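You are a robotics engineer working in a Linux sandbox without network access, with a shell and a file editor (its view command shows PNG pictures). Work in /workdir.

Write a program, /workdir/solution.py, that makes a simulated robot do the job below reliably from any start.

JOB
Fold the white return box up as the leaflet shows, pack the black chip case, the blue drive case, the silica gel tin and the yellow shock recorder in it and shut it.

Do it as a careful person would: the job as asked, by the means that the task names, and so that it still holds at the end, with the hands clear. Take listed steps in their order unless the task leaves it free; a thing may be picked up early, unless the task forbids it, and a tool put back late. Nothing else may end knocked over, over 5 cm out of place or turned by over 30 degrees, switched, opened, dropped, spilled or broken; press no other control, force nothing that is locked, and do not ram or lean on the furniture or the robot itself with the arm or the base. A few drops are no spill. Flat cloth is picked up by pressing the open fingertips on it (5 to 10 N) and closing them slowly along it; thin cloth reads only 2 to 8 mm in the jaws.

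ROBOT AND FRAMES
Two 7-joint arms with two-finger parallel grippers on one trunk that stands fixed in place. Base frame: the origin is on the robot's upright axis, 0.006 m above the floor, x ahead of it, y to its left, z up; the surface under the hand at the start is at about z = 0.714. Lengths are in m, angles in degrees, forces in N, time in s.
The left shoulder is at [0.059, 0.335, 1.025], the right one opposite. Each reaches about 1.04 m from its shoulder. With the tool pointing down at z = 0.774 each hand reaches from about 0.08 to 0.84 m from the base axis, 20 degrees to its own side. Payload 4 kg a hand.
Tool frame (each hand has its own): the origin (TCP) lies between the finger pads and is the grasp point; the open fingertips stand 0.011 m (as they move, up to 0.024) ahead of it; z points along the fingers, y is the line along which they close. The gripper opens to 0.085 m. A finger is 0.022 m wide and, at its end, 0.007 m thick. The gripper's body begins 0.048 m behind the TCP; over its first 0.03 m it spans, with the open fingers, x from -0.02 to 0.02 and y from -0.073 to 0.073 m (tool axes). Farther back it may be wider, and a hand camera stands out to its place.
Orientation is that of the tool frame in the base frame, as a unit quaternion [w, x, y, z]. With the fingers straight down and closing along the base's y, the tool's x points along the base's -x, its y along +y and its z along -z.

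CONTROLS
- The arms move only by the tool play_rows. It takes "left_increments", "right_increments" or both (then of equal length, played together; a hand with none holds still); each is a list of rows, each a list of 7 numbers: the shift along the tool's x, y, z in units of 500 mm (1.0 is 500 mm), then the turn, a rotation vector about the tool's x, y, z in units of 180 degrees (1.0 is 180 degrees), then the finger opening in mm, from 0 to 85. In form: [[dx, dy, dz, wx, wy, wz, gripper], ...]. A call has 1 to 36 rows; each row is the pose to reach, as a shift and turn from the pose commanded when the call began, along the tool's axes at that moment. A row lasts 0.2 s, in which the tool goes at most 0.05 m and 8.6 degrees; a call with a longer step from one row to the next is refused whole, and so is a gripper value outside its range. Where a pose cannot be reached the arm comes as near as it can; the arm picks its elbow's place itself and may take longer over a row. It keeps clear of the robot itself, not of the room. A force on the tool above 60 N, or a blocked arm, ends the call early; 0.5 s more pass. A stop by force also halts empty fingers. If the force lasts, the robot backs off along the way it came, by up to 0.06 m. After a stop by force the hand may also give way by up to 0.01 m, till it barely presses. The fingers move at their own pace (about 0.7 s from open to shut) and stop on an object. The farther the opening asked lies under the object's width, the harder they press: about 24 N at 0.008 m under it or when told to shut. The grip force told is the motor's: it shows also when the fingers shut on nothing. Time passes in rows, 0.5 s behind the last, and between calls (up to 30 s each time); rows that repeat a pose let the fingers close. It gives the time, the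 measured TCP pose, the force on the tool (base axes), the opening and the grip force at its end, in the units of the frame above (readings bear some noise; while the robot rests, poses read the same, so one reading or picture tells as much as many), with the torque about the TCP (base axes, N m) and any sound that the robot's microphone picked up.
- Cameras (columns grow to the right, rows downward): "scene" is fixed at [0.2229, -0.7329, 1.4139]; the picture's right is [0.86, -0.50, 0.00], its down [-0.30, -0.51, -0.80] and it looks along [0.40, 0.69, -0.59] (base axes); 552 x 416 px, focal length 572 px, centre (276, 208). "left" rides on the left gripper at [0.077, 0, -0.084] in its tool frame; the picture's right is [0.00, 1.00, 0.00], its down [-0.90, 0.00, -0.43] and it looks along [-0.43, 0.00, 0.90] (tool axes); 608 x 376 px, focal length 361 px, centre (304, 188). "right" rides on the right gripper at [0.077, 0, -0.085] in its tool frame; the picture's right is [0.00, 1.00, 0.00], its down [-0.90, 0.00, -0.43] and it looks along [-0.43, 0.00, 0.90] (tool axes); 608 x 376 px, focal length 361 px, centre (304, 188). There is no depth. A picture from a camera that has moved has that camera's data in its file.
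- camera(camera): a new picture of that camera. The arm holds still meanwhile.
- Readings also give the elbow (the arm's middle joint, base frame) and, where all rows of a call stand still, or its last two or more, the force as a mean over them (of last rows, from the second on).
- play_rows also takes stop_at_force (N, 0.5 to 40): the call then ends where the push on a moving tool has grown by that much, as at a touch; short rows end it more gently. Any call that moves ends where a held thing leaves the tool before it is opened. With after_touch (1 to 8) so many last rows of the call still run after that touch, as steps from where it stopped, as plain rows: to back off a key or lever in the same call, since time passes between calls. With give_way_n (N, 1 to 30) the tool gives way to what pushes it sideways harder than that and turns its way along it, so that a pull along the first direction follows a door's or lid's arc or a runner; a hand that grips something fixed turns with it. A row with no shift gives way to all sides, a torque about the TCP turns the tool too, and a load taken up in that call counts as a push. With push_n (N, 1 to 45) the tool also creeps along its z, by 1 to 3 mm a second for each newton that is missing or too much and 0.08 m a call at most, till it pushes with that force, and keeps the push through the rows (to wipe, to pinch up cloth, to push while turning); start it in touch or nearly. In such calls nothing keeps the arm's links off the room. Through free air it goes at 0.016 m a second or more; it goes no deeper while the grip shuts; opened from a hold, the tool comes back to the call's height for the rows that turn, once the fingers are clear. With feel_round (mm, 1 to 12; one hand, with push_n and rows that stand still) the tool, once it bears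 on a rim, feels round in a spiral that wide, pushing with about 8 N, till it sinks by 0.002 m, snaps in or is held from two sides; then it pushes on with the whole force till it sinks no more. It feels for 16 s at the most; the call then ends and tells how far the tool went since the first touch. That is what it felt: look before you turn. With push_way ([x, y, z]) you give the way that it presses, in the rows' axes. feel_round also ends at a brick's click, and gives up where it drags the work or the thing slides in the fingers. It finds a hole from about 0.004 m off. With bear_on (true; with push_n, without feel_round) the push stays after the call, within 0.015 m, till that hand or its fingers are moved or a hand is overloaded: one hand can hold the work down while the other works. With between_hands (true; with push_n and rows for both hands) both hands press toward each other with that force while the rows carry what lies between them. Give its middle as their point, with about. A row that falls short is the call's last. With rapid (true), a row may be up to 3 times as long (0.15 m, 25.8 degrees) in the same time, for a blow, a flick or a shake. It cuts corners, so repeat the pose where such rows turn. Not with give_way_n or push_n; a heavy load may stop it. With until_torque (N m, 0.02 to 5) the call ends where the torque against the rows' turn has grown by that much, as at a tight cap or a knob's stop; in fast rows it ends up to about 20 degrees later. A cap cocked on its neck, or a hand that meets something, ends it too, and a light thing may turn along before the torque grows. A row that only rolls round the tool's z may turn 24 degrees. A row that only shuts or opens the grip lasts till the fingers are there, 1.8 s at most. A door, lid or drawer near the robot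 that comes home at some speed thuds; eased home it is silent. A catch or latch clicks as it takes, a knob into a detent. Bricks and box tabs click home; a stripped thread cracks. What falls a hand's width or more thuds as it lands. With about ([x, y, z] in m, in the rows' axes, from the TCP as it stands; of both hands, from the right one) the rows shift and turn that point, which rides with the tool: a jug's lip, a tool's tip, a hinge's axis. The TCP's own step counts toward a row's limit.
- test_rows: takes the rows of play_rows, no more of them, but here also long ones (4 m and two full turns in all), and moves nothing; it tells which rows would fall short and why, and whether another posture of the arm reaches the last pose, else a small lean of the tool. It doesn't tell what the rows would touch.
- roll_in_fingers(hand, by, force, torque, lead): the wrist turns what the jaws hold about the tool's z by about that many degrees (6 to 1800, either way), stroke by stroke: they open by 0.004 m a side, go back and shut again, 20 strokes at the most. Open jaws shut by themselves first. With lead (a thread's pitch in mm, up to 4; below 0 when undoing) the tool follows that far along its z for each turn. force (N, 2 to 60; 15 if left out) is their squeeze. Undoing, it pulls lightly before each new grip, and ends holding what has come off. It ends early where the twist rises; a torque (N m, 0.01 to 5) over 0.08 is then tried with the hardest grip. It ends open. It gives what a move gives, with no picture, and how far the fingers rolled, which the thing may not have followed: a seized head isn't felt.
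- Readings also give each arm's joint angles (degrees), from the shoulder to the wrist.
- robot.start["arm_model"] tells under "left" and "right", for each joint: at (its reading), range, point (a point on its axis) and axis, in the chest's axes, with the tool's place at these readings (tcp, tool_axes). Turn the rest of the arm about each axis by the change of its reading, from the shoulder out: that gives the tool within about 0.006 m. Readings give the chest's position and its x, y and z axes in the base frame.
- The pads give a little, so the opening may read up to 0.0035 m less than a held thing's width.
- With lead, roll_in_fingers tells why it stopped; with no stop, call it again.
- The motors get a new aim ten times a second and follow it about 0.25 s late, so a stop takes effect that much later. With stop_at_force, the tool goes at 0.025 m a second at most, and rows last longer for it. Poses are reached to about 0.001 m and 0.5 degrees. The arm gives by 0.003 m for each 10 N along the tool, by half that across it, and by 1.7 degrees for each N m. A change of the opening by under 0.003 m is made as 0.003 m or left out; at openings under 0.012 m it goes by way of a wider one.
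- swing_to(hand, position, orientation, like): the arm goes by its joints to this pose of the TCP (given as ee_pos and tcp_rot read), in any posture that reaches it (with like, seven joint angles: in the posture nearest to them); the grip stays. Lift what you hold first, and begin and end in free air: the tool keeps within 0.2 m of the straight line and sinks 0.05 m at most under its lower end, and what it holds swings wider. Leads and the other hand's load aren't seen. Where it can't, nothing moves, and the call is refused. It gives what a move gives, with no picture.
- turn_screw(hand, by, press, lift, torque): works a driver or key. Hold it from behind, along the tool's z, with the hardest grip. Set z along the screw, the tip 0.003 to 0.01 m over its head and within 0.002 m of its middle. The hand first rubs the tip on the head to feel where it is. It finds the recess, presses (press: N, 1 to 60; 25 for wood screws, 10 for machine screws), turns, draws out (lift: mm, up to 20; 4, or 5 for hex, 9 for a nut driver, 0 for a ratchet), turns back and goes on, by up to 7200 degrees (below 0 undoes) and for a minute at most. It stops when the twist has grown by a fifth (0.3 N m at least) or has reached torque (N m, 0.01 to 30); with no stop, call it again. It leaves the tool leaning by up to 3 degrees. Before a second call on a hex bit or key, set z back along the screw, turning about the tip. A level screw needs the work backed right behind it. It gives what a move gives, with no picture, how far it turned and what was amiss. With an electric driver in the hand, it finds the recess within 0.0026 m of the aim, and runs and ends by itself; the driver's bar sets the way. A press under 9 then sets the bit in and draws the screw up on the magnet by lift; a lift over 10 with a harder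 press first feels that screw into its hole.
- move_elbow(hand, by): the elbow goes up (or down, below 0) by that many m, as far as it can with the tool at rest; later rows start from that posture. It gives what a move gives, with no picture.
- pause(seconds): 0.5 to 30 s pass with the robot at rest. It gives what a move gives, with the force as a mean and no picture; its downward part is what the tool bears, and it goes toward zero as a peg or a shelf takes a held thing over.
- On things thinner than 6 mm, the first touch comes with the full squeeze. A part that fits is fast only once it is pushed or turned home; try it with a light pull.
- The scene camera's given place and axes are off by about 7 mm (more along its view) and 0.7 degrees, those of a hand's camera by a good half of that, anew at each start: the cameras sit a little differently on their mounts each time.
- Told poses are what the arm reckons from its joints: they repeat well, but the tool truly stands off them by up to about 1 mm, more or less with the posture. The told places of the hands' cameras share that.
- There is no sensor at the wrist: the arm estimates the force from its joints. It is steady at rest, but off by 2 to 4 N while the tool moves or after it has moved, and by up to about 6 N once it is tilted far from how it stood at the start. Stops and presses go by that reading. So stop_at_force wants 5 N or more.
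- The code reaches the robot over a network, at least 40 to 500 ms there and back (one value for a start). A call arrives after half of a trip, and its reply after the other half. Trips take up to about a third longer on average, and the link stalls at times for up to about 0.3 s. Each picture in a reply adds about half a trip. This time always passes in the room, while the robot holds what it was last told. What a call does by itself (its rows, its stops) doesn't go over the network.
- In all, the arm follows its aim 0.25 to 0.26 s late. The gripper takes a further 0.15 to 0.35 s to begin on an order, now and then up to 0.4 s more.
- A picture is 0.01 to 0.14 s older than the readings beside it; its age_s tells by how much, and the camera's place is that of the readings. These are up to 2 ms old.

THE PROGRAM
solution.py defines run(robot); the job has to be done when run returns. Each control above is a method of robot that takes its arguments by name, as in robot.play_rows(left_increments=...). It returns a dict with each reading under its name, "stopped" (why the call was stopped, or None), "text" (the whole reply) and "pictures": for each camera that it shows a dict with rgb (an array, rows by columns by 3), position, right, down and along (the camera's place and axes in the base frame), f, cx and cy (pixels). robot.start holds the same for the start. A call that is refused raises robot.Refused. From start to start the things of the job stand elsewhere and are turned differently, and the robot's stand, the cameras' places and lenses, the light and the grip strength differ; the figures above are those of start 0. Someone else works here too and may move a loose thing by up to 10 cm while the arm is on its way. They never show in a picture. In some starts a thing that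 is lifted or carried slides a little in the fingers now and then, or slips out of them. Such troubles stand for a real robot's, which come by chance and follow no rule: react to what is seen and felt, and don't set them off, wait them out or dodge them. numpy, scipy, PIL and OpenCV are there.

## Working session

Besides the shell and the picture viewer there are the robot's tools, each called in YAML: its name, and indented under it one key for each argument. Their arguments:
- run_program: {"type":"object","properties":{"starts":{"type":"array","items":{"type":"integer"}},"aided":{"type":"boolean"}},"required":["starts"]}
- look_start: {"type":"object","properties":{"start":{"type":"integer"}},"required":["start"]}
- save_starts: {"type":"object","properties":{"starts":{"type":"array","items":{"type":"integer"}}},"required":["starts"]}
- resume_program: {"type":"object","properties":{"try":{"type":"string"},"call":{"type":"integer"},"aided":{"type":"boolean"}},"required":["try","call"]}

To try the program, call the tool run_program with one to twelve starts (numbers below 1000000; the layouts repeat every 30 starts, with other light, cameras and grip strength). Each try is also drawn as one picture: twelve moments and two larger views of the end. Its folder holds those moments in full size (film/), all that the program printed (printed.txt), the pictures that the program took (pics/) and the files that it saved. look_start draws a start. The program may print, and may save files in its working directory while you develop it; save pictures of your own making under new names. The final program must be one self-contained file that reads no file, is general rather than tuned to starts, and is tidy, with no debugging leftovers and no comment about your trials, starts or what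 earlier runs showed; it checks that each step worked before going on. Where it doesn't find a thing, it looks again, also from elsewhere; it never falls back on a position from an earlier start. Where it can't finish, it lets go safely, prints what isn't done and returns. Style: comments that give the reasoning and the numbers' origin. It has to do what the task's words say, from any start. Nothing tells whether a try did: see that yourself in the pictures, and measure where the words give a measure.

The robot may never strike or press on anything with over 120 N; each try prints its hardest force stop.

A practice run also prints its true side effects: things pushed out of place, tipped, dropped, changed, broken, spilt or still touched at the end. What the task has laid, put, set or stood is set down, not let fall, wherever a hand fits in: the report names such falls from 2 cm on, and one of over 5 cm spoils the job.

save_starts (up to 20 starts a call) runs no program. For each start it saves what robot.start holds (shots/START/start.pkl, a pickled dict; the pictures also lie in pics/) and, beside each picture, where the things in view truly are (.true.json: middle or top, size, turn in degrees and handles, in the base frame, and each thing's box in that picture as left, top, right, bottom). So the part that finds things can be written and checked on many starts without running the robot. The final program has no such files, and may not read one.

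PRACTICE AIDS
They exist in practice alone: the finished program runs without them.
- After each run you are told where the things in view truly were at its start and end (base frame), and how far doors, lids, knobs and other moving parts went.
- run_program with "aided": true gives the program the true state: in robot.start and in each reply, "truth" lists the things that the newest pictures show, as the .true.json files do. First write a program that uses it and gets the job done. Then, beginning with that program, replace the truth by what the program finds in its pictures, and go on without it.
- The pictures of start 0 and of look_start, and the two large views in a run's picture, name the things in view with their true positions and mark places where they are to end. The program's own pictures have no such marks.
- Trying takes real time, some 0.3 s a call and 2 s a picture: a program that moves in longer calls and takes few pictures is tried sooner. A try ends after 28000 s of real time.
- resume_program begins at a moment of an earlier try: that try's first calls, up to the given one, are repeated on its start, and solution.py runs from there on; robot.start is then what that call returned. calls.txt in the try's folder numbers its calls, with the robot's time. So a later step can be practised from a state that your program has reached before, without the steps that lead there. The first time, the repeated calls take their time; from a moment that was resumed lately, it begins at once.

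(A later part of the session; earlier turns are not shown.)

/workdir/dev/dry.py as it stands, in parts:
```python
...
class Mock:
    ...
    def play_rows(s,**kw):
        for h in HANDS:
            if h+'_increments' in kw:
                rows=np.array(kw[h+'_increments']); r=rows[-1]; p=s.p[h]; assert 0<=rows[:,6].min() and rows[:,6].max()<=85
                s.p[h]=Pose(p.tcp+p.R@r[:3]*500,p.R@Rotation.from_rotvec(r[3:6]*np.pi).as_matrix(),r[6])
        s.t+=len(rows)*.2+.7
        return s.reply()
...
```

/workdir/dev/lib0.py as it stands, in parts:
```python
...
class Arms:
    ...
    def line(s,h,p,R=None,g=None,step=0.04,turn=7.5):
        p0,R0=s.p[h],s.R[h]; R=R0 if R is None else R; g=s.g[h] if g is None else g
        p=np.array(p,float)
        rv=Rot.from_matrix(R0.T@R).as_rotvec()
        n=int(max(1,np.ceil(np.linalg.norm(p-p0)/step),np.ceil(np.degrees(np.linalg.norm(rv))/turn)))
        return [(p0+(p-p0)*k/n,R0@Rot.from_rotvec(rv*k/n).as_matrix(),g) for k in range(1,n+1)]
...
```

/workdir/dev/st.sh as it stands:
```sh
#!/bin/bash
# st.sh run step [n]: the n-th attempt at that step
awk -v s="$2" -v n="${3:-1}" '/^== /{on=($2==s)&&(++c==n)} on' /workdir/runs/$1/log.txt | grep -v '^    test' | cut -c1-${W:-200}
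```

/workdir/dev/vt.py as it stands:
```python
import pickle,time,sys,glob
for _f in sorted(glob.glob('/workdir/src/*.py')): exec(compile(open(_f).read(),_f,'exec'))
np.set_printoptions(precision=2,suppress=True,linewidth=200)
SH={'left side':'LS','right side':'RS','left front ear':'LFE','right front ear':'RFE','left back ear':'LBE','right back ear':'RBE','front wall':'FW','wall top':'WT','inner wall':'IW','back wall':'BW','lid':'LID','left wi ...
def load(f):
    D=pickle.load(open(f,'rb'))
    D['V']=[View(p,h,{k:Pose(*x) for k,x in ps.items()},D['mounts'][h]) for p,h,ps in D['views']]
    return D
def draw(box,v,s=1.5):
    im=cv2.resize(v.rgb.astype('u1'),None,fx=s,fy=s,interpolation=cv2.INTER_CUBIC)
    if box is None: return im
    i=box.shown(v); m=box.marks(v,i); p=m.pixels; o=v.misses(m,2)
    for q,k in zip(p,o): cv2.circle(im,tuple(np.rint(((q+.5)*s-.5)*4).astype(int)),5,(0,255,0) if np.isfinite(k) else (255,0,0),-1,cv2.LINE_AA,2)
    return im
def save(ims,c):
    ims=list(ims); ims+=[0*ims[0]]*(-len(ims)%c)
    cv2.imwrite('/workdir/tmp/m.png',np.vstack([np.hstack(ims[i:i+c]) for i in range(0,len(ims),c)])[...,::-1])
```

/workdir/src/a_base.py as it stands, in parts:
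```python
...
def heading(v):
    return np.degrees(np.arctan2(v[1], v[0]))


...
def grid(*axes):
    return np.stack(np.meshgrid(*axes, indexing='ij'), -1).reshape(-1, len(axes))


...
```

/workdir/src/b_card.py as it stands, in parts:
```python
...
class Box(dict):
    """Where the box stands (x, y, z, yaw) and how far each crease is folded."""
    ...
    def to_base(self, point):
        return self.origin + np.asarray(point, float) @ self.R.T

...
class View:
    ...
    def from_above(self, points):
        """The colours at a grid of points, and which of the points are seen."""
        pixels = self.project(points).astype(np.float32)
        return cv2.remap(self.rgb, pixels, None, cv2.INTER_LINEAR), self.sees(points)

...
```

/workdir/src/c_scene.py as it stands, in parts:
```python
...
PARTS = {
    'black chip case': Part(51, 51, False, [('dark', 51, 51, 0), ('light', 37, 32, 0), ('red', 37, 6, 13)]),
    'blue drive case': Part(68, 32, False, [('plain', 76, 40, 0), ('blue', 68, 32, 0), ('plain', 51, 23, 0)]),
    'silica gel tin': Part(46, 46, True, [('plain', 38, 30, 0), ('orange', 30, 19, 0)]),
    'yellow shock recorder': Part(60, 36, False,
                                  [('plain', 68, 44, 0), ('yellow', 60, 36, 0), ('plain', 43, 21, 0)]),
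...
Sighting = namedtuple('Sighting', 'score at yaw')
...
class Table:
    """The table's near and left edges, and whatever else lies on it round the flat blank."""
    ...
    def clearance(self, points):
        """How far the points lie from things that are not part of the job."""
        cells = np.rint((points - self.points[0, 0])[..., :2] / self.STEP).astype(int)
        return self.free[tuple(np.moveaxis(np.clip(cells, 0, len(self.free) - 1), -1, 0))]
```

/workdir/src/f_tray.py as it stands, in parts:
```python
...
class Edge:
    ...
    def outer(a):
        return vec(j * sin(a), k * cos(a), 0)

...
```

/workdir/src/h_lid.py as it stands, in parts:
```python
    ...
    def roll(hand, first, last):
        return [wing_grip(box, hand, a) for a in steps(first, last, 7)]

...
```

```bash
cd /workdir && for s in 3 4 5 6 7 8 9; do echo "## $s"; dev/st.sh 055_start$s 6 | grep LOOK | tail -1; dev/st.sh 055_start$s 7 | sed 's/ L\[[^]]*\]c-\?[0-9]*//g' | sed -n '3,3p;5,12p'; done; echo; dev/st.sh 055_start0 6 | sed 's/ L\[[^]]*\]c-\?[0-9]*//g' | tail -9
```

```text
## 3
  LOOK True sup 0.91 err [1.5 -1.2 -0.4 -0.2] FW 49/51 IW 19/22 WT 7/1! 0.5s
  325s r[-54 -55 36] F[1 1 6] g0.0 FW=90 WT=67 IW=69 
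  331s l[-83 242 218] F[-1 0 1] g0.0 x=454 LFE=90 IW=67 
  337s l[-58 55 74] F[-0 0 0] g70 
  339s l[-60 56 14] F[-1 -2 8] g75 x=462 y=227 yaw=-22 FW=90 IW=74 
  343s l[-83 57 19] F[-0 1 -0] g75 x=444 y=232 FW=86 IW=77 
  346s r[-81 -56 60] F[-1 -0 0] g0.0 
  348s r[-81 -55 42] F[-2 0 1] g0.0 
  354s l[-83 57 19] F[-0 1 -0] g75 
  360s l[-83 57 19] F[-0 1 -0] g75 
## 4
  LOOK True sup 0.94 err [-0.3 0.3 0.1 0.1] FW 46/45 IW 15/21! 0.5s
  335s r[-54 -53 36] F[2 2 7] g0.0 FW=90 WT=68 IW=70 
  341s l[-122 245 218] F[-0 -1 1] g0.0 LFE=90 RFE=90 
  347s l[-61 55 74] F[-1 -1 0] g70 x=520 IW=66 
  349s l[-61 55 10] F[0 -1 -0] g70 y=84 
  353s l[-83 55 11] F[2 -2 -1] g11.5 x=524 y=87 FW=90 IW=108 
  356s r[-82 -55 58] F[-1 0 1] g0.0 
  358s r[-81 -54 57] F[-8 -7 32] g0.0 
  360s l[-83 55 10] F[2 -1 -4] g10.7 
  361s l[-83 55 9] F[1 1 -3] g9.2 IW=110 
## 5
  LOOK True sup 0.89 err [0.2 0.1 -0.7 -0.2] FW 51/48 IW 9/16! 0.5s
  327s r[-55 -45 33] F[1 -1 3] g0.0 RFE=90 IW=73 WT=72 FW=86 
  333s l[175 186 216] F[-1 -0 0] g0.0 x=470 y=16 IW=71 
  338s l[-60 56 75] F[-1 0 1] g70 x=468 y=14 
  340s l[-61 54 14] F[-3 -1 7] g76 x=486 yaw=41 IW=72 WT=74 FW=90 
  344s l[-82 55 14] F[1 -0 6] g46 x=476 y=4 IW=100 WT=71 
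  347s r[-81 -45 61] F[1 -0 -0] g0.0 
  349s r[-81 -45 43] F[1 -2 -1] g0.0 
  355s l[-84 55 14] F[0 2 6] g40 IW=109 WT=69 
  361s l[-84 55 14] F[-0 2 6] g40 
## 6
  LOOK True sup 0.93 err [0.2 1.6 -0.1 0.3] WT 7/1! IW 13/23! FW 46/44 0.5s
  362s r[-56 -55 34] F[2 -2 6] g0.0 FW=87 WT=12 IW=127 
  369s l[-151 234 217] F[1 -0 0] g0.0 x=533 WT=8 
  376s l[-59 55 75] F[2 -1 0] g70 x=530 
  378s l[-61 55 10] F[1 -1 0] g70 x=534 y=94 yaw=-13 
  382s l[-83 55 11] F[2 -1 -1] g28 x=530 y=103 yaw=-8 tilt=2 FW=91 WT=14 BW=-2 IW=140 
  386s r[-82 -56 59] F[-1 -1 1] g0.0 WT=18 
  388s r[-77 -55 53] F[0 -5 20] g0.0 x=532 WT=42 BW=0 IW=129 
  390s l[-86 56 8] F[-2 4 -5] g10.8 y=101 tilt=0 WT=55 IW=123 
  392s l[-86 56 8] F[-3 3 -3] g9.6 x=534 yaw=-10 WT=59 IW=121 
## 7
  LOOK True sup 0.91 err [-0.6 0.8 0.0 -0.2] WT 7/1! IW 9/14! FW 51/51 0.6s
  306s r[-56 -55 33] F[2 1 6] g0.0 x=474 FW=86 WT=71 IW=71 
  311s l[-43 255 217] F[0 -0 0] g0.0 x=471 IW=68 LFE=90 
  317s l[-60 55 76] F[-0 1 1] g71 x=469 
  319s l[-60 55 10] F[2 0 1] g71 y=-31 yaw=0 IW=65 
  323s l[-83 55 10] F[2 0 0] g14 x=473 y=-26 yaw=3 FW=90 IW=105 
  325s r[-81 -55 58] F[1 0 2] g0.0 IW=107 
  327s r[-81 -55 57] F[-7 -4 39] g0.0 
  329s l[-83 55 10] F[3 0 -3] g11.5 
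  330s l[-84 55 10] F[2 -0 -4] g9.2 IW=110 
## 8
  LOOK True sup 0.93 err [-0.7 -0.4 -0.5 0.2] WT 7/14! IW 25/19! FW 39/38 0.5s
  379s r[-54 -54 35] F[4 1 6] g0.0 x=545 LFE=90 FW=86 WT=78 IW=59 RFE=90 
  385s l[-102 263 217] F[3 0 1] g0.0 x=541 IW=56 
  391s l[-60 56 74] F[0 -0 -1] g70 x=539 IW=54 
  394s l[-60 54 13] F[-3 -1 4] g74 x=555 y=-39 yaw=-5 FW=90 WT=93 
  398s l[-83 55 14] F[-1 0 3] g45 y=-27 yaw=4 WT=71 IW=109 
  400s r[-81 -54 58] F[1 0 1] g0.0 
  402s r[-79 -54 56] F[-5 -3 31] g0.0 WT=78 IW=102 
  408s l[-83 55 13] F[2 -2 -2] g45  heard: click, click
  414s l[-83 55 13] F[2 -1 -2] g45 
## 9
  LOOK True sup 0.93 err [-1.2 0.6 0.5 -0.3] FW 50/49 WT 7/1! IW 11/19! 0.5s
  346s r[-53 -54 36] F[2 1 4] g0.0 FW=90 WT=67 IW=68 
  352s l[-103 250 218] F[-0 -1 0] g0.0 LFE=90 IW=66 RFE=90 
  358s l[-61 54 75] F[-1 2 1] g70 x=515 
  360s l[-60 56 10] F[-2 -0 2] g70 IW=64 
  364s l[-83 56 11] F[2 -1 -2] g10.9 x=518 FW=90 IW=109 
  366s r[-81 -55 59] F[1 1 -2] g0.0 
  368s r[-80 -54 57] F[-5 -6 26] g0.0 
  370s l[-83 55 10] F[3 -0 -1] g9.1 
  371s l[-83 56 10] F[4 -1 -2] g9.1 

  275s r[-185 -0 12] F[-0 -0 -2] g30 
  282s r[-185 0 15] F[-1 -0 -1] g30 x=469 y=117 IW=11 
  284s r[-172 1 4] F[-6 2 7] g31 IW=7 
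  289s r[-49 1 92] F[-1 1 3] g30 FW=77 WT=13 IW=45 
  298s FW=79 
  300s r[-140 -1 117] F[1 -1 -0] g30 FW=44 WT=1 IW=24 
  303s r[-70 -128 170] F[3 -1 2] g85 
  303s pic15 right 
  LOOK True sup 0.92 err [-0.3 0.4 -0.2 0.3] IW 18/24! WT 7/1! FW 44/44 0.5s
```

```bash
cd /workdir && for s in 4 7 9; do echo "## $s"; dev/st.sh 055_start$s 7 | sed 's/ L\[[^]]*\]c-\?[0-9]*//g' | sed -n '10,40p'; done
```

```text
## 4
  358s r[-81 -54 57] F[-8 -7 32] g0.0 
  360s l[-83 55 10] F[2 -1 -4] g10.7 
  361s l[-83 55 9] F[1 1 -3] g9.2 IW=110 
  363s l[-84 54 10] F[1 -1 -1] g11.1 IW=108 
  366s r[-81 -55 61] F[-1 1 -1] g0.0 
  369s r[-83 -55 33] F[0 0 -0] g0.0 x=514 y=76 yaw=-12 
  371s l[-85 55 9] F[-3 -0 1] g11.5 x=516 y=78 yaw=-10 
  372s l[-87 54 9] F[-3 1 2] g10.4 y=81 yaw=-8 
  376s l[-91 55 8] F[1 -3 1] g11.1 x=511  left hand out of reach, approached as far as the arm can: row 1 (row 1: the arm can't take that pose from this posture; short by 0.0 m and 3
FAILED lock_front out of reach
  378s l[-91 55 8] F[0 -3 1] g11.1 r[-83 -55 33] F[-1 1 0] g0.0 
  380s l[-84 64 59] F[-1 -1 0] g11.1 x=517 y=92 yaw=-12 tilt=11 WT=66 IW=113 
  381s l[-83 65 59] F[-0 -2 -1] g15 r[-83 -65 82] F[-1 0 -2] g0.0 x=519 y=96 yaw=-7 tilt=7 IW=106  stopped in row 4 (left hand): the held thing left the tool; the commanded pos
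  382s l[-91 65 58] F[1 -1 1] g10.7 x=513 IW=112 
  383s r[-81 -65 82] F[-1 0 -2] g0.0 
  390s l[-121 244 218] F[-1 -1 0] g14 x=350 y=319 yaw=163 tilt=71 LS=88 WT=58 RBE=76 BW=-58 
  393s r[-82 -65 144] F[-1 1 -2] g0.0 x=341 y=330 yaw=176 tilt=65 WT=60 BW=-64 IW=118 
  403s 
  406s r[-87 -259 217] F[-1 1 -2] g0.0 
## 7
  327s r[-81 -55 57] F[-7 -4 39] g0.0 
  329s l[-83 55 10] F[3 0 -3] g11.5 
  330s l[-84 55 10] F[2 -0 -4] g9.2 IW=110 
  332s l[-84 55 10] F[2 -0 1] g11.1 WT=94 IW=86  heard: click, click
  334s r[-82 -55 62] F[1 0 -2] g0.0 
  336s l[-60 55 11] F[0 -0 1] g71 x=477 
  341s r[-81 -54 55] F[-9 -4 54] g0.0 
  343s l[-60 55 75] F[2 0 -1] g71 r[-82 -55 102] F[-0 1 -2] g0.0 
  349s r[-66 -248 218] F[1 2 -3] g0.0 
  355s l[0 53 179] F[0 -1 -1] g85 
  355s pic16 left 
  LOOK True sup 0.98 err [0.9 0.9 0.0 -0.3] IW 90/85! 0.2s
## 9
  368s r[-80 -54 57] F[-5 -6 26] g0.0 
  370s l[-83 55 10] F[3 -0 -1] g9.1 
  371s l[-83 56 10] F[4 -1 -2] g9.1 
  372s l[-83 55 10] F[3 0 -1] g11.2 
  374s r[-81 -55 61] F[-0 -0 -2] g0.0 
  376s r[-80 -54 57] F[-8 -9 36] g0.0 WT=72 IW=107 
  378s l[-83 55 11] F[2 -2 1] g9.5 WT=82 IW=99  heard: click, click
  384s l[-83 55 11] F[2 -2 1] g9.5 
  385s l[-83 55 11] F[0 -1 -0] g10.9 WT=94 IW=85 
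  387s r[-81 -55 62] F[0 -2 -3] g0.0 
  388s l[-60 56 10] F[1 0 0] g70 
  393s r[-79 -55 55] F[-7 -10 39] g0.0 
  395s l[-60 56 75] F[-1 -0 -1] g70 r[-81 -55 103] F[-1 0 -2] g0.0 
  396s r[-81 -55 141] F[-0 -0 -1] g0.0 
  406s 
  408s r[-93 -254 218] F[-0 -2 -3] g0.0 
  414s l[-14 49 179] F[-2 -1 -1] g85 
  414s pic17 left 
  LOOK True sup 0.87 err [1.0 0.3 0.5 0.2] IW 90/85! 0.2s
```

```bash
cd /workdir && W=420 dev/st.sh 055_start4 7 | sed -n '2,18p'; grep -n 'test' runs/055_start4/log.txt | tail -8 | cut -c1-200; awk '$2>355 && $2<378' runs/055_start4/calls.txt | cut -c1-250
```

```text
  329s r[-167 -55 115] F[-0 1 -1] g0.0 L[-0 -12]c-90 
  335s r[-54 -53 36] F[2 2 7] g0.0 L[-0 -13]c-90 FW=90 WT=68 IW=70 
  336s l[37 10 15] F[-2 -2 1] g0.0 L[-2 24]c-91 x=523 FW=86 WT=71 IW=68 
  341s l[-122 245 218] F[-0 -1 1] g0.0 L[-2 20]c-86 LFE=90 RFE=90 
  347s l[-61 55 74] F[-1 -1 0] g70 L[0 12]c90 x=520 IW=66 
  349s l[-61 55 10] F[0 -1 -0] g70 L[0 12]c90 y=84 
  353s l[-83 55 11] F[2 -2 -1] g11.5 L[-0 12]c90 x=524 y=87 FW=90 IW=108 
  356s r[-82 -55 58] F[-1 0 1] g0.0 L[0 -12]c-90 
  358s r[-81 -54 57] F[-8 -7 32] g0.0 L[0 -12]c-90 
  360s l[-83 55 10] F[2 -1 -4] g10.7 L[-0 12]c90 
  361s l[-83 55 9] F[1 1 -3] g9.2 L[-0 12]c90 IW=110 
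  363s l[-84 54 10] F[1 -1 -1] g11.1 L[-0 12]c90 IW=108 
  366s r[-81 -55 61] F[-1 1 -1] g0.0 L[0 -12]c-90 
  369s r[-83 -55 33] F[0 0 -0] g0.0 L[0 -12]c-90 x=514 y=76 yaw=-12 
  371s l[-85 55 9] F[-3 -0 1] g11.5 L[0 12]c89 x=516 y=78 yaw=-10 
  372s l[-87 54 9] F[-3 1 2] g10.4 L[0 12]c89 y=81 yaw=-8 
  376s l[-91 55 8] F[1 -3 1] g11.1 L[1 12]c87 x=511  left hand out of reach, approached as far as the arm can: row 1 (row 1: the arm can't take that pose from this posture; short by 0.0 m and 3
12:    test right: row 6, 7, 8 (row 6: joint 6, 7; short by 0.004 m and 78.0 degrees; another posture of the arm [40 46 -2 62 12 65 -112]
144:    test right: row 6, 7, 8 (row 6: joint 6, 7; short by 0.005 m and 38.0 degrees; another posture of the arm [47 39 14 100 -31 38 -106]
145:    test right: row 6, 7, 8 (row 6: joint 6, 7; short by 0.007 m and 48.0 degrees; another posture of the arm [47 39 14 100 -31 38 -106]
146:    test right: row 6, 7, 8 (row 6: joint 6, 7; short by 0.005 m and 49.0 degrees; another posture of the arm [47 39 14 100 -31 38 -106]
147:    test right: row 6, 7, 8 (row 6: joint 6, 7; short by 0.007 m and 57.0 degrees; another posture of the arm [47 39 14 100 -31 38 -106]
146 355.8 s play_rows
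147 357.9 s play_rows
148 359.6 s play_rows
149 361.3 s play_rows
150 363.4 s play_rows
151 365.7 s play_rows
152 369.4 s play_rows
153 370.9 s play_rows
154 372.4 s play_rows
155 375.9 s play_rows
156 377.5 s play_rows
```

```bash
cd /workdir && ls dev; dev/st.sh 055_start1 7 2 | cut -c1-160; grep -n -B3 -A1 'FAILED' runs/055_start7/log.txt | cut -c1-330
```

```text
build.sh
c1.py
dry.py
e1.py
e10.py
e11.py
e12.py
e13.py
e14.py
e15.py
e16.py
e17.py
e18.py
e19.py
e2.py
e20.py
e21.py
e22.py
e23.py
e3.py
e4.py
e5.py
e6.py
e7.py
e8.py
e9.py
ed.py
hooks.py
lay.py
lib0.py
mont.py
ortho.py
prim.py
relook.py
show.py
st.sh
t1.py
t2.py
t3.py
t4.py
t5.py
t6.py
t7.py
t8.py
top.py
vt.py
== 7 locking the front wall t=467.7
  470s r[-70 -126 171] F[1 -2 -1] g85 L[0 -50]c90 
  470s pic16 right 
  LOOK False sup 0.10 err [-8.8 6.5 -0.5 10.7] FW 90/51! IW 63/49! WT 63/43! 1.3s
  474s r[-70 -199 272] F[1 -1 -1] g85 L[-0 -54]c90 
  474s pic17 right 
  LOOK False sup 0.08 err [-8.8 6.5 -0.5 10.7] FW 90/51! IW 63/49! WT 63/43! 1.1s
FAILED lock_front the box is not found
  476s l[21 257 226] F[-2 1 -1] g70 L[5 19]c-105 r[-71 -199 272] F[1 -1 -1] g85 L[-0 -54]c90 
  478s l[21 257 225] F[-1 2 -1] g70 L[5 19]c-105 
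  480s r[-108 -237 229] F[2 1 1] g85 L[-5 -20]c75 
287-  691s l[117 -0 45] F[-0 -0 -2] g0.0 L[0 25]c-90 r[-55 -1 81] F[0 1 -2] g50 L[4 0]c-90 RBE=92 LBE=92 LID=92 FL=87 
288-  695s l[-19 255 218] F[2 -2 -2] g0.0 L[2 20]c-96 
289-  703s r[-60 -91 179] F[1 1 -0] g85 L[-14 -44]c80  right hand out of reach, approached as far as the arm can: row 28 (row 28: joint 7 at its end (1 is at the shoulder); short by 0.004 m and 5
290:FAILED shut_lid out of reach
291-  703s l[-19 256 218] F[1 -1 -1] g0.0 L[2 20]c-96 r[-60 -91 179] F[1 1 -0] g85 L[-14 -44]c80 
--
320-  759s l[117 -0 45] F[2 0 0] g0.0 L[0 25]c-90 r[-54 -0 81] F[1 1 -2] g50 L[4 0]c-90 
321-  763s l[-4 256 218] F[-0 -1 -1] g0.0 L[3 20]c-99 
322-  770s r[-60 -90 177] F[1 0 -0] g85 L[-13 -44]c74  right hand out of reach, approached as far as the arm can: row 28 (row 28: joint 7 at its end (1 is at the shoulder); short by 0.006 m and 9
323:FAILED shut_lid out of reach
324-  771s l[-4 257 218] F[1 -1 -0] g0.0 L[3 20]c-99 r[-60 -90 177] F[1 0 -0] g85 L[-13 -44]c74 
--
353-  828s l[118 1 44] F[1 -0 0] g0.0 L[0 25]c-90 r[-55 -1 81] F[1 1 -2] g50 L[4 0]c-90 
354-  832s l[6 255 217] F[-0 -1 -0] g0.0 L[3 20]c-99 
355-  839s l[6 255 217] F[-1 -1 -0] g0.0 L[3 20]c-99 r[-61 -93 180] F[1 1 -1] g85 L[-14 -44]c77  right hand out of reach, approached as far as the arm can: row 28 (row 28: joint 6, 7 at its end (1 is at the shoulder); short by 0.005 m an the right upper arm leant on something, up to 20 N stops so far: 1 stopped in row 28 (right 
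356:FAILED shut_lid stopped in row 28 (right hand): the arm was blocked (upper arm on something outside); the commanded pose is now the measured one
357-  840s l[6 255 217] F[-1 -1 -0] g0.0 L[3 20]c-99 r[-61 -93 180] F[1 2 -1] g85 L[-14 -44]c77  stops so far: 1
--
386-  897s l[117 1 44] F[-1 1 1] g0.0 L[0 25]c-90 r[-54 -1 81] F[2 2 -2] g50 L[4 0]c-90  stops so far: 1
387-  901s l[14 253 218] F[2 0 -1] g0.0 L[3 20]c-100  stops so far: 1
388-  908s r[-60 -92 179] F[2 0 0] g85 L[-14 -44]c77  right hand out of reach, approached as far as the arm can: row 28 (row 28: joint 6, 7 at its end (1 is at the shoulder); short by 0.004 m an the right upper arm leant on something, up to 24 N stops so far: 1
389:FAILED shut_lid out of reach
390-STOP 907.8
```

```bash
cd /workdir && dev/st.sh 055_start8 2 | cut -c1-160; dev/st.sh 055_start8 12 | cut -c1-170;  dev/st.sh 055_start9 10 | cut -c1-170
```

```text
== 2 folding the right side t=42.0
  51s r[-138 -246 229] F[3 -0 0] g85 L[-2 -20]c85 
  53s l[0 32 20] F[-0 0 -1] g0.0 L[-0 24]c-90 
  54s l[0 32 6] F[-3 4 11] g0.0 L[-0 24]c-90 
  56s l[0 31 6] F[-7 12 32] g0.0 L[-1 24]c-90 
  57s l[0 31 6] F[-3 8 35] g0.0 L[-1 24]c-90 
  59s r[-1 -170 180] F[3 -1 1] g85 L[0 -29]c90 
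  59s pic7 right 
  LOOK True sup 0.97 err [-0.7 -0.1 -0.6 -0.4] RFE 0/0 RS 0/0 RBE 2/0 1.0s
  65s r[-0 -145 12] F[1 1 1] g30 L[0 -10]c0 
  72s r[0 -146 7] F[2 0 2] g30 L[-0 -10]c-0 RS=12 
  74s r[1 -134 4] F[1 -8 6] g31 L[-0 -9]c-0 
  76s l[1 33 7] F[-1 2 2] g0.0 L[-1 24]c-90 r[1 -133 19] F[1 1 -0] g30 L[0 -8]c-1 y=-31 RS=16  stopped in row 3 (right hand): the held thing left the tool; the 
  77s l[1 32 7] F[-2 10 35] g0.0 L[-1 24]c-90 
  82s r[-0 -47 16] F[2 0 -1] g30 L[-0 -10]c0 
  93s 
  96s r[0 -115 69] F[2 1 1] g30 L[-0 -10]c0 
  99s r[0 -170 179] F[3 1 -1] g85 L[-0 -29]c90 
  99s pic8 right 
  LOOK True sup 0.97 err [-1.0 0.3 -0.6 0.3] RFE 2/0 RS 14/15 RBE 2/0 0.9s
FAILED fold_side right the right side stands at 14 degrees
  103s l[1 30 7] F[1 1 2] g0.0 L[-1 24]c-90 r[2 -172 179] F[3 0 -1] g85 L[0 -29]c90 
  107s l[-99 260 216] F[-0 2 -1] g0.0 L[1 20]c-94 
  110s r[-136 -247 231] F[2 0 0] g85 L[-1 -20]c86 
== 12 raising the back wall and the lid t=556.8
  559s l[-135 268 229] F[1 -1 -2] g85 L[2 20]c-95 
  562s r[-0 -48 181] F[2 1 -0] g85 L[-0 -25]c90 
  562s pic31 right 
  LOOK True sup 0.91 err [-1.5 0.4 -0.5 -0.2] WT 90/79! IW 90/100! 0.2s
  564s r[-84 -93 103] F[2 0 0] g36 L[0 -20]c90 
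  566s r[-84 -68 37] F[2 1 1] g36 L[0 -20]c90 
  568s r[-83 -68 36] F[2 0 1] g9.6 L[0 -20]c90 
  572s r[-76 -77 36] F[2 1 1] g9.6 L[2 -20]c96 x=576 yaw=11 
  575s l[32 131 253] F[1 1 0] g85 L[-11 43]c-104 
  575s pic32 left 
  LOOK True sup 0.96 err [-0.9 0.4 -0.5 0.1] WT 90/79! IW 90/102! BW 0/-0 0.3s
  579s l[226 167 13] F[2 3 0] g0.0 L[0 30]c-90 
  581s r[-90 -68 36] F[3 -0 2] g9.6 L[-9 -20]c93 x=573 tilt=9 IW=102 
  582s l[224 131 10] F[0 2 -1] g0.0 L[0 30]c-90 
  584s l[224 122 23] F[-1 3 -3] g0.0 L[0 30]c-90 r[-82 -69 36] F[-3 -2 14] g9.6 L[-1 -20]c89 x=579 y=-28 yaw=9 tilt=1 LW=8 LID=6 
  588s l[42 113 154] F[1 2 -2] g0.0 L[-0 30]c-90 y=-23 yaw=11 
  598s 
  601s l[168 204 146] F[1 2 -0] g0.0 L[0 30]c-90 LW=24 
  602s r[-83 -68 36] F[1 -0 0] g9.6 L[0 -19]c90 x=576 y=-25 
  605s l[31 131 251] F[3 3 2] g85 L[-11 43]c-104 
  605s pic33 left 
  LOOK True sup 0.71 err [-1.0 0.7 -1.2 0.2] WT 90/79! IW 90/101! BW 0/0 0.3s
FAILED raise_lid the back wall stands at 0 degrees
  606s l[31 131 251] F[3 2 1] g85 L[-11 43]c-104 r[-83 -69 36] F[1 -0 -0] g9.6 L[0 -19]c90 
  608s r[-83 -69 37] F[1 -1 0] g29 L[0 -19]c90 IW=100 
  609s r[-83 -86 84] F[2 0 0] g29 L[0 -19]c90 
  612s l[-102 282 230] F[-0 1 -1] g85 L[3 19]c-102 
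  615s r[-200 -217 219] F[2 0 -1] g29 L[-3 -19]c79 
== 10 packing the silica gel tin t=472.9
  474s l[-104 255 231] F[-0 -1 1] g85 L[-0 20]c-89 
  478s r[-45 -221 312] F[-1 -0 -2] g85 L[-0 -25]c90 
  478s pic24 right 
  LOOK True sup 0.94 err [-0.4 0.3 0.5 0.0] IW 90/85! 0.1s
  PARTS black 0.94[38 -37]e1 silic 0.94[-56 -241]e1 yello 0.83[131 -217]e1
  483s l[-103 255 229] F[-1 0 1] g85 L[-0 20]c-89 
  487s r[-56 -240 73] F[1 0 -0] g66 L[0 0]c-14 
  487s pic25 right 
  489s r[-53 -239 12] F[0 -2 9] g68 L[-1 -1]c-14 
  491s r[-55 -240 3] F[0 -0 3] g41 L[-0 -0]c-14 
FAILED pack silica gel tin the silica gel tin is not in the jaws
  491s l[-103 255 229] F[-0 -0 0] g85 L[-0 20]c-89 r[-55 -240 4] F[-1 -2 3] g41 L[-0 -0]c-14 
  493s r[-55 -240 8] F[-1 -1 2] g63 L[-0 -0]c-14 
  494s l[-104 254 230] F[0 -1 0] g85 L[0 20]c-89 
  498s r[-97 -256 223] F[-0 0 -2] g61 L[0 -20]c91 
```

```bash
cd /workdir && ls runs/055_start8/film runs/055_start8/pics | head -70 | tr '\n' ' '; cat dev/mont.py; cat dev/relook.py
```

```text
runs/055_start8/film: 00_0s.png 01_35s.png 02_59s.png 03_93s.png 04_122s.png 05_172s.png 06_243s.png 07_303s.png 08_391s.png 09_487s.png 10_605s.png 11_724s.png  runs/055_start8/pics: 000_left.json 000_left.png 000_right.json 000_right.png 000_scene.json 000_scene.png 004_left.json 004_left.png 005_right.json 005_right.png 009_left.json 009_left.png 014_left.json 014_left.png 018_right.json 018_right.png 022_right.json 022_right.png 035_right.json 035_right.png 052_right.json 052_right.png 070_right.json 070_right.png 082_right.json 082_right.png 095_left.json 095_left.png 107_left.json 107_left.png 126_left.json 126_left.png 138_right.json 138_right.png 157_right.json 157_right.png 171_right.json 171_right.png 183_right.json 183_right.png 210_left.json 210_left.png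 215_right.json 215_right.png 221_right.json 221_right.png 228_right.json 228_right.png 233_right.json 233_right.png 239_right.json 239_right.png 246_right.json 246_right.png 251_right.json import sys
from PIL import Image
# usage: mont.py cols scale files...
c=int(sys.argv[1]); s=float(sys.argv[2]); fs=sys.argv[3:]
ims=[Image.open(f).convert('RGB') for f in fs]
w=int(max(i.width for i in ims)*s); h=int(max(i.height for i in ims)*s)
im=Image.new('RGB',(w*c,h*((len(ims)+c-1)//c)))
for k,i in enumerate(ims): im.paste(i.resize((int(i.width*s),int(i.height*s)),Image.LANCZOS),(w*(k%c),h*(k//c)))
im.save('/workdir/tmp/m.png')
exec(open('/workdir/dev/vt.py').read())
for pat in sys.argv[1:]:
  for f in sorted(glob.glob('runs/'+pat+'.pkl')):
    D=load(f); b=object.__new__(Bench); b.box=Box(D['before']); T=D['true'] or D['after']; t0=time.time()
    ok=b.locate(D['V'],D['unsure'])
    print(f[5:-4],ok,'%.2f'%support(b.box,D['V']),np.array([b.box[k]-T[k] for k in('x','y','yaw')]).round(1),*[f"{SH[n]} {b.box[n]:.0f}/{T[n]:.0f}"+'!'*int(abs(b.box[n]-T[n])>4) for n in CREASES if n in T and (n in D['unsure'] or abs(b.box[n]-T[n])>4)],'%.1fs'%(time.time()-t0))
```

```bash
cd /workdir && P=$(ls runs/055_start8/pics/*.png | sed -n '35,36p'); python3 dev/mont.py 2 1 runs/055_start8/film/09_487s.png runs/055_start8/film/10_605s.png $P; dev/st.sh 055_start8 12 2 | cut -c1-170 | sed -n '8,22p'
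```

```text
  626s r[-84 -68 37] F[3 0 0] g9.6 L[0 -20]c90 
  630s r[-84 -68 37] F[3 -0 0] g9.6 L[0 -20]c90 
  633s l[33 132 251] F[0 2 0] g85 L[-11 43]c-103 
  633s pic35 left 
  LOOK True sup 0.70 err [-1.1 0.4 -0.5 0.3] WT 90/79! IW 90/101! BW 0/0 0.4s
  637s l[225 167 12] F[1 2 -1] g0.0 L[0 30]c-90 LID=0 
  639s r[-89 -68 37] F[2 0 0] g9.6 L[-9 -20]c93 x=573 tilt=9 IW=102 
  641s l[225 131 13] F[0 -0 -2] g0.0 L[-0 30]c-90 
  643s l[225 123 25] F[1 1 -2] g0.0 L[-0 30]c-90 r[-82 -68 37] F[-3 -1 15] g9.6 L[-0 -20]c90 x=577 tilt=0 LW=33 LID=5 
  647s l[43 113 156] F[1 3 0] g0.0 L[-0 30]c-90 
  657s 
  660s l[169 206 148] F[1 2 -2] g0.0 L[-0 30]c-90 LW=26 
  661s r[-82 -68 36] F[3 0 0] g9.6 L[-0 -20]c90 x=575 
  664s l[32 131 253] F[-1 2 -1] g85 L[-11 43]c-103 
  664s pic36 left 
```

View /workdir/tmp/m.png

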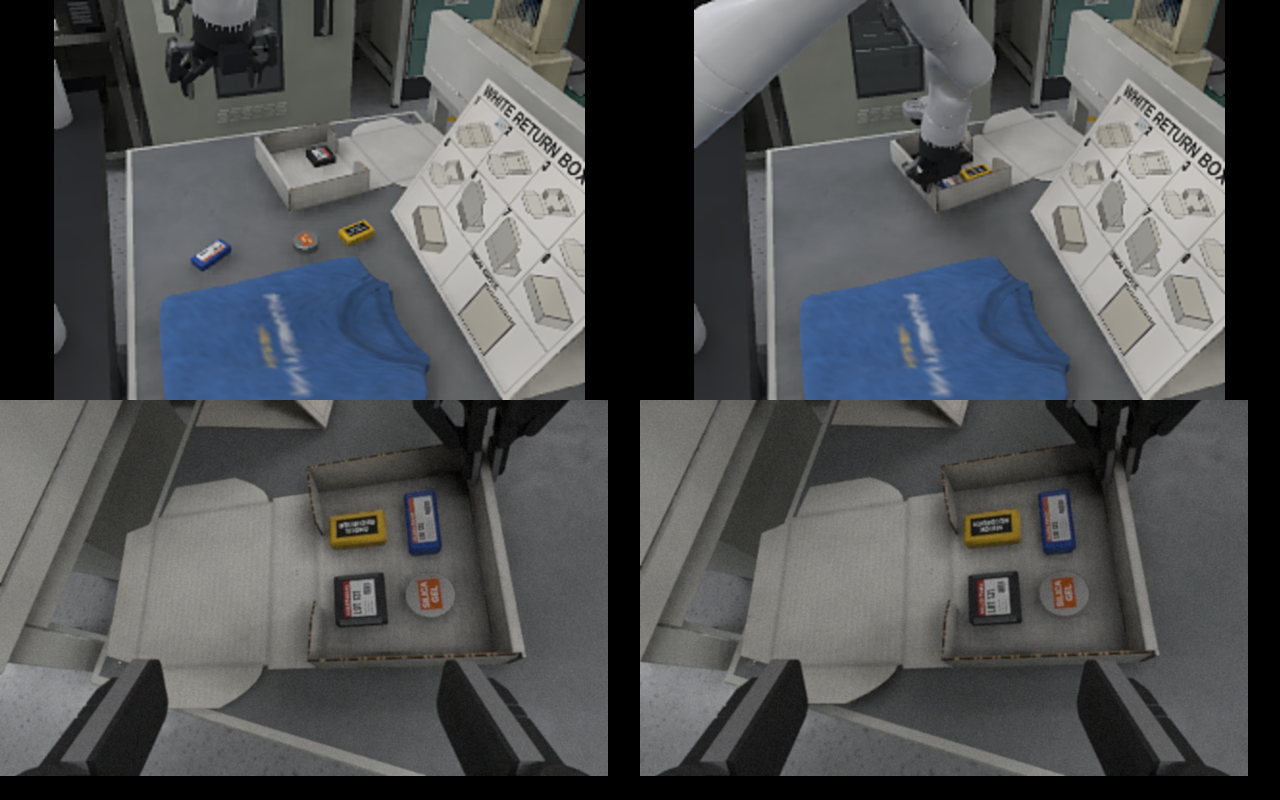

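```bash
cd /workdir && for r in 055_start2 055_start7 055_start9 053_start12 053_start8 053_start24; do echo $r; dev/st.sh $r 12 | sed 's/ L\[[^]]*\]c-\?[0-9]*//g' | grep -A5 'tilt=[89]' | cut -c1-170; done; grep -n 'BW=' runs/055_start8/log.txt | cut -c1-200 | head
```

```text
055_start2
  513s r[-91 -67 36] F[-0 -1 1] g10.1 x=451 tilt=8 
  514s l[225 130 12] F[1 2 -0] g0.0 x=453 y=99 
  516s l[225 122 24] F[1 3 -2] g0.0 r[-85 -68 36] F[-4 -5 16] g10.5 x=457 yaw=3 tilt=1 LW=4 LID=8 
  520s l[43 111 155] F[3 1 1] g0.0 x=454 y=103 yaw=6 LID=26 
  530s 
  533s l[170 205 147] F[0 1 1] g0.0 BW=40 LW=2 
055_start7
  488s r[-91 -69 36] F[1 1 0] g10.1 x=474 tilt=8 
  490s l[225 131 13] F[1 2 -0] g0.0 y=-28 
  492s l[224 121 26] F[-0 3 -2] g0.0 r[-85 -69 36] F[-7 -2 18] g10.1 x=479 y=-30 yaw=0 tilt=1 LID=8 LW=4 
  495s l[43 112 156] F[2 0 -1] g0.0 x=477 y=-25 yaw=3 LID=26 
  506s 
  508s l[170 204 148] F[1 0 -0] g0.0 BW=40 LW=2 
055_start9
  570s r[-91 -68 36] F[-1 -2 -1] g9.5 x=517 tilt=9 
  571s l[225 131 12] F[-1 2 -1] g0.0 y=109 
  573s l[225 122 25] F[-0 1 -3] g0.0 r[-84 -68 36] F[-4 -5 10] g10.1 x=522 y=107 yaw=3 tilt=2 LID=8 LW=4 
  576s l[42 112 156] F[1 -1 1] g0.0 x=519 y=112 yaw=6 tilt=0 LID=26 
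  587s 
  590s l[169 204 147] F[-1 -1 0] g0.0 BW=40 LW=2 
053_start12
  507s r[-90 -68 37] F[1 -1 1] g9.6 x=489 tilt=9 IW=93 
  509s l[226 131 11] F[0 1 1] g0.0 
  510s l[225 122 23] F[2 2 -0] g0.0 r[-83 -68 38] F[-7 -3 16] g9.9 x=495 yaw=21 tilt=1 LW=4 LID=9 
  514s l[43 112 153] F[4 -2 0] g0.0 x=491 y=75 yaw=24 LID=27 
  525s 
  527s l[169 205 146] F[1 -2 0] g0.0 BW=40 LW=2 
053_start8
  485s r[-89 -66 37] F[2 0 1] g9.6 tilt=9 
  486s l[226 131 13] F[3 3 -0] g0.0 
  488s l[225 123 25] F[-0 2 -2] g0.0 r[-82 -66 37] F[-3 -4 16] g9.9 x=554 y=-33 tilt=2 LW=4 LID=8 
  492s l[42 113 155] F[3 -0 1] g0.0 x=551 y=-28 yaw=7 LID=27 
  502s tilt=0 
  505s l[169 205 148] F[0 0 -2] g0.0 BW=40 LW=2 
053_start24
```

```bash
cd /workdir && awk '$2>577 && $2<590' runs/055_start8/calls.txt; cat > solution.py <<'E'
import numpy as np
from scipy.spatial.transform import Rotation
def run(robot):
    r=robot.start
    R=Rotation.from_quat(np.roll(r['left_tcp_rot'],-1)).as_matrix()
    for k in range(3):
        c=robot.camera(camera='scene')
        print([(t['name'][17:],round(t['now'],1),round(t['centre'][2],3)) for t in c['truth'] if 'now' in t and ('lid' in t['name'] or 'back wall' in t['name'])], r['left_wrist_force'])
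        d=np.array([-3,0,20.])@R/500
        r=robot.play_rows(left_increments=[[*(d*t),0,0,0,0] for t in (.25,.5,.75,1)])
E
```

```text
259 579.1 s play_rows
260 580.8 s play_rows
261 582.0 s play_rows
262 583.8 s play_rows
263 587.7 s play_rows
```

resume_program:
  try: "055_start8"
  call: 262
  aided: true

```text
start 8: the program ran to its end; ended at 589 s after 6 calls; force stops 0; side effects: rb box front is still touched; rb box inner is still touched; picture: runs/056_start8/film.png
truly, at the start (base frame, m): white return box middle [0.539, -0.033, 0.718], turned -85.0 degrees; black chip case middle [0.242, -0.051, 0.725], turned -48.0 degrees; white return box inside top [0.54, -0.032, 0.72], turned -85.0 degrees; blue drive case middle [0.336, -0.213, 0.725], turned -149.0 degrees; silica gel tin middle [0.5, -0.235, 0.725], turned -80.0 degrees; yellow shock recorder middle [0.595, -0.239, 0.726], turned 13.0 degrees; white return box left side middle [0.528, 0.094, 0.718], turned to 0.0 degrees (shut 90.0, open 0.0); white return box left back ear middle [0.64, 0.103, 0.718], turned to 0.0 degrees (shut 90.0, open 0.0); white return box left front ear middle [0.416, 0.085, 0.718], turned to -0.0 degrees (shut 90.0, open 0.0); white return box back wall middle [0.651, -0.023, 0.718], turned to -0.0 degrees (shut 90.0, open 0.0); white return box front wall middle [0.427, -0.042, 0.718], turned to -0.0 degrees (shut 90.0, open 0.0); folded blue t-shirt middle [0.412, -0.451, 0.746], turned -92.0 degrees; white return box wall top middle [0.398, -0.044, 0.718], turned to -0.0 degrees (shut 90.0, open 0.0); white return box left lid wing middle [0.751, 0.102, 0.718], turned to 0.0 degrees (shut 90.0, open 0.0); folded blue t-shirt middle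 [0.43, -0.447, 0.726], turned -94.0 degrees; white return box inner wall middle [0.37, -0.047, 0.718], turned to -0.0 degrees (shut 90.0, open 0.0)
truly, at the end (base frame, m): white return box middle [0.578, -0.024, 0.718], turned -79.0 degrees; black chip case middle [0.609, 0.02, 0.728], turned -79.0 degrees; white return box inside top [0.579, -0.024, 0.72], turned -79.0 degrees; blue drive case middle [0.558, -0.069, 0.728], turned -79.0 degrees; silica gel tin middle [0.544, 0.009, 0.728], turned -78.0 degrees; yellow shock recorder middle [0.623, -0.057, 0.729], turned 11.0 degrees; white return box wall top middle [0.496, -0.04, 0.77], turned to 79.0 degrees (shut 90.0, open 0.0); white return box inner wall middle [0.499, -0.039, 0.746], turned to 101.4 degrees (shut 90.0, open 0.0); white return box front wall middle [0.493, -0.04, 0.744], turned to 89.7 degrees (shut 90.0, open 0.0); white return box right side middle [0.597, -0.123, 0.744], turned to 91.4 degrees (shut 90.0, open 0.0); white return box left lid wing middle [0.775, 0.132, 0.725], turned to 18.8 degrees (shut 90.0, open 0.0); white return box left front ear middle [0.482, 0.031, 0.743], turned to 89.6 degrees (shut 90.0, open 0.0); white return box left back ear middle [0.644, 0.063, 0.743], turned to 94.0 degrees (shut 90.0, open 0.0); white return box right back ear middle [0.671, -0.08, 0.743], turned to 95.4 degrees (shut 90.0, open 0.0); white return box lid middle [0.793, 0.017, 0.719], turned to 0.2 degrees (shut 90.0, open 0.0); white return box left side middle [0.559, 0.075, 0.744], turned to 91.4 degrees (shut 90.0, open 0.0)
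truly, parts that move: white return box left side turns from 90 (shut) to 0 (open) degrees: 0 at the start, 0 to 158.5 on the way, 91.4 at the end; white return box left back ear turns from 90 (shut) to 0 (open) degrees: 0 at the start, -71 to 161.5 on the way, 94 at the end; white return box left front ear turns from 90 (shut) to 0 (open) degrees: -0 at the start, -71 to 156 on the way, 89.6 at the end; white return box back wall turns from 90 (shut) to 0 (open) degrees: -0 at the start, -0 to 0.1 on the way, 0 at the end; white return box front wall turns from 90 (shut) to 0 (open) degrees: -0 at the start, -0 to 90.5 on the way, 89.7 at the end; white return box wall top turns from 90 (shut) to 0 (open) degrees: -0 at the start, -0.5 to 93 on the way, 79 at the end; white return box left lid wing turns from 90 (shut) to 0 (open) degrees: 0 at the start, 0 to 36.9 on the way, 18.8 at the end; white return box inner wall turns from 90 (shut) to 0 (open) degrees: -0 at the start, -0 to 109.3 on the way, 101.4 at the end
[('left lid wing', 8.1, 0.771), ('lid', 6.4, 0.766)] [-1.5, 3.0, -2.8]
[('left lid wing', 20.7, 0.779), ('lid', 4.9, 0.769)] [2.0, 0.7, -5.8]
[('left lid wing', 36.9, 0.783), ('lid', 4.5, 0.769)] [0.8, 5.3, -3.7]
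```

```bash
cd /workdir && cat dev/vt.py dev/t7.py
```

```text
import pickle,time,sys,glob
for _f in sorted(glob.glob('/workdir/src/*.py')): exec(compile(open(_f).read(),_f,'exec'))
np.set_printoptions(precision=2,suppress=True,linewidth=200)
SH={'left side':'LS','right side':'RS','left front ear':'LFE','right front ear':'RFE','left back ear':'LBE','right back ear':'RBE','front wall':'FW','wall top':'WT','inner wall':'IW','back wall':'BW','lid':'LID','left wing':'LW','right wing':'RW','flap':'FL'}
def load(f):
    D=pickle.load(open(f,'rb'))
    D['V']=[View(p,h,{k:Pose(*x) for k,x in ps.items()},D['mounts'][h]) for p,h,ps in D['views']]
    return D
def draw(box,v,s=1.5):
    im=cv2.resize(v.rgb.astype('u1'),None,fx=s,fy=s,interpolation=cv2.INTER_CUBIC)
    if box is None: return im
    i=box.shown(v); m=box.marks(v,i); p=m.pixels; o=v.misses(m,2)
    for q,k in zip(p,o): cv2.circle(im,tuple(np.rint(((q+.5)*s-.5)*4).astype(int)),5,(0,255,0) if np.isfinite(k) else (255,0,0),-1,cv2.LINE_AA,2)
    return im
def save(ims,c):
    ims=list(ims); ims+=[0*ims[0]]*(-len(ims)%c)
    cv2.imwrite('/workdir/tmp/m.png',np.vstack([np.hstack(ims[i:i+c]) for i in range(0,len(ims),c)])[...,::-1])
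exec(open('/workdir/dev/vt.py').read())
import glob
ims=[]
for f in sys.argv[1:]:
    D=load(sorted(glob.glob('runs/'+f+'/parts*.pkl'))[0]); b=Box(D['after'])
    T=Table(b,D['V'],[Sighting(1,1e3*np.array(t['centre']),0) for n,t in D['things'].items() if n in PARTS])
    pts=grid(np.arange(1100,150,-3.),np.arange(550,-550,-3.),[b['z']]).reshape(317,-1,3)
    im=np.zeros(pts.shape,np.float32)
    for v in D['V']:
        rgb,seen=v.from_above(pts); im[seen]=rgb[seen]
    m=T.clearance(pts)==0; im[m&~ndimage.binary_erosion(m)]=(255,0,0)
    im=im.astype(np.uint8).copy()
    for x in range(200,1100,200): cv2.line(im,(0,(1100-x)//3),(400,(1100-x)//3),(0,160,0))
    for y in range(-400,500,200): cv2.line(im,((550-y)//3,0),((550-y)//3,400),(0,160,0) if y else (0,255,255))
    cv2.putText(im,f[9:],(5,20),0,0.7,(255,255,0),2); ims.append(im)
from PIL import Image
while len(ims)%2: ims.append(0*im)
Image.fromarray(np.vstack([np.hstack(ims[i:i+2]) for i in range(0,len(ims),2)])).save('tmp/m.png')
```

```bash
cd /workdir && cat > dev/t9.py <<'E'
exec(open('/workdir/dev/vt.py').read())
ims=[]
for f in sys.argv[1:]:
    D=load(sorted(glob.glob('runs/'+f+'/parts*.pkl'))[0]); b=Box(D['after'])
    T=Table(b,D['V'],[Sighting(1,1e3*np.array(t['centre']),0) for n,t in D['things'].items() if n in PARTS])
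    (nl,dl),(nn,dn)=T.edges
    g=grid(np.arange(900,-60,-3.),np.arange(-60,1000,3.))
    pts=(np.outer(dn-g[:,0],nn)+np.outer(dl-g[:,1],nl)+b['z']*Z).reshape(320,-1,3)
    im=np.zeros(pts.shape,np.float32)
    for v in D['V'][::-1]:
        rgb,seen=v.from_above(pts); im[seen]=rgb[seen]
    m=T.clearance(pts)==0; im[m&~ndimage.binary_erosion(m)]=(255,0,0)
    im=np.clip(im,0,255).astype(np.uint8).copy()
    for x in (0,600,700,800): cv2.line(im,(0,(900-x)//3),(15,(900-x)//3),(0,255,0))
    cv2.putText(im,f[9:],(25,20),0,0.7,(255,255,0),2); ims.append(im)
    print(f,round(heading(-nn)),round(dn-b.to_base((343,0,0))@nn))
save(ims,4)
E
python3 dev/t9.py 055_start{0,1,2,3,4,5,6,8}
```

```text
055_start0 0 589
055_start1 14 603
055_start2 -10 514
055_start3 3 584
055_start4 -3 577
055_start5 34 491
055_start6 -7 621
055_start8 -3 676
```

View /workdir/tmp/m.png

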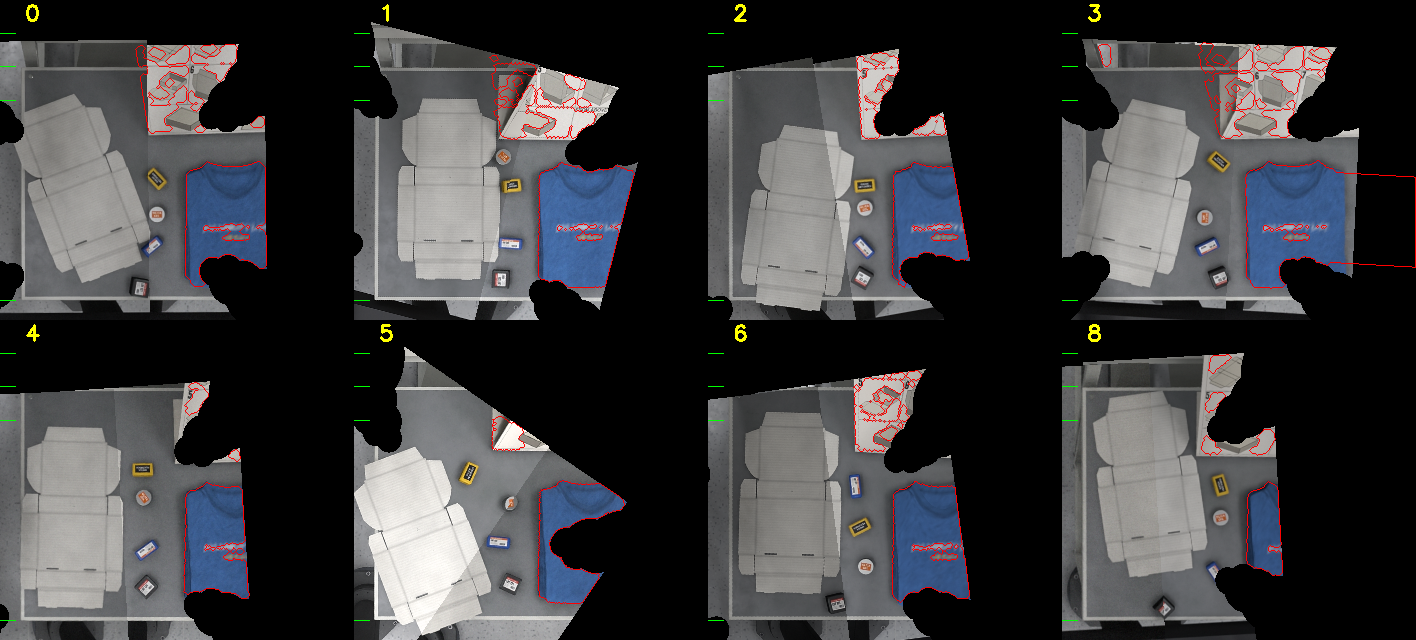

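```bash
cd /workdir && dev/st.sh 055_start9 10 2 | cut -c1-150 | sed -n '5,14p'; grep -h 'g4[0-9] ' runs/055_start{2,7,8}/log.txt | grep ' r\[.* [2-6]\] F' | cut -c1-100 | head -12; grep -c '^    test' runs/055_start*/log.txt
```

```text
  LOOK True sup 0.94 err [-0.3 0.6 0.5 -0.0] IW 90/85! 0.1s
  PARTS black 0.92[38 -37]e1 silic 0.94[-24 -214]e0 yello 0.82[131 -217]e1
  506s l[-104 255 230] F[-0 -2 0] g85 L[-0 20]c-89 
  511s r[-24 -214 72] F[0 0 -2] g66 L[0 -0]c-14 
  511s pic27 right 
  513s r[-23 -214 8] F[0 -1 -2] g66 L[-0 0]c-14 
  515s r[-23 -214 4] F[-0 -1 -2] g46 L[-0 0]c-14 
  518s r[-28 -39 69] F[2 -1 -1] g46 L[-0 -0]c0 
  519s r[-28 -39 7] F[3 -0 -2] g46 L[-0 -0]c0 
  521s r[-28 -39 8] F[3 -1 -3] g54 L[-0 -0]c0 
  452s r[83 -203 3] F[-0 -0 -1] g46 L[0 0]c-8 
  457s r[-28 39 6] F[1 0 2] g46 L[-0 -0]c-0 
  432s r[42 -206 3] F[-0 0 0] g46 L[0 0]c-5 
  436s r[38 -40 6] F[1 1 2] g46 L[-0 0]c-0 
  523s r[-95 -202 3] F[1 -1 1] g46 L[-0 -0]c4 
  529s r[-27 39 6] F[1 1 2] g46 L[0 0]c0 
  555s r[38 -40 6] F[1 1 2] g45 L[-0 0]c0 
runs/055_start0/log.txt:9
runs/055_start1/log.txt:5
runs/055_start2/log.txt:0
runs/055_start3/log.txt:1
runs/055_start4/log.txt:5
runs/055_start5/log.txt:3
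runs/055_start6/log.txt:13
runs/055_start7/log.txt:15
runs/055_start8/log.txt:1
runs/055_start9/log.txt:9
```

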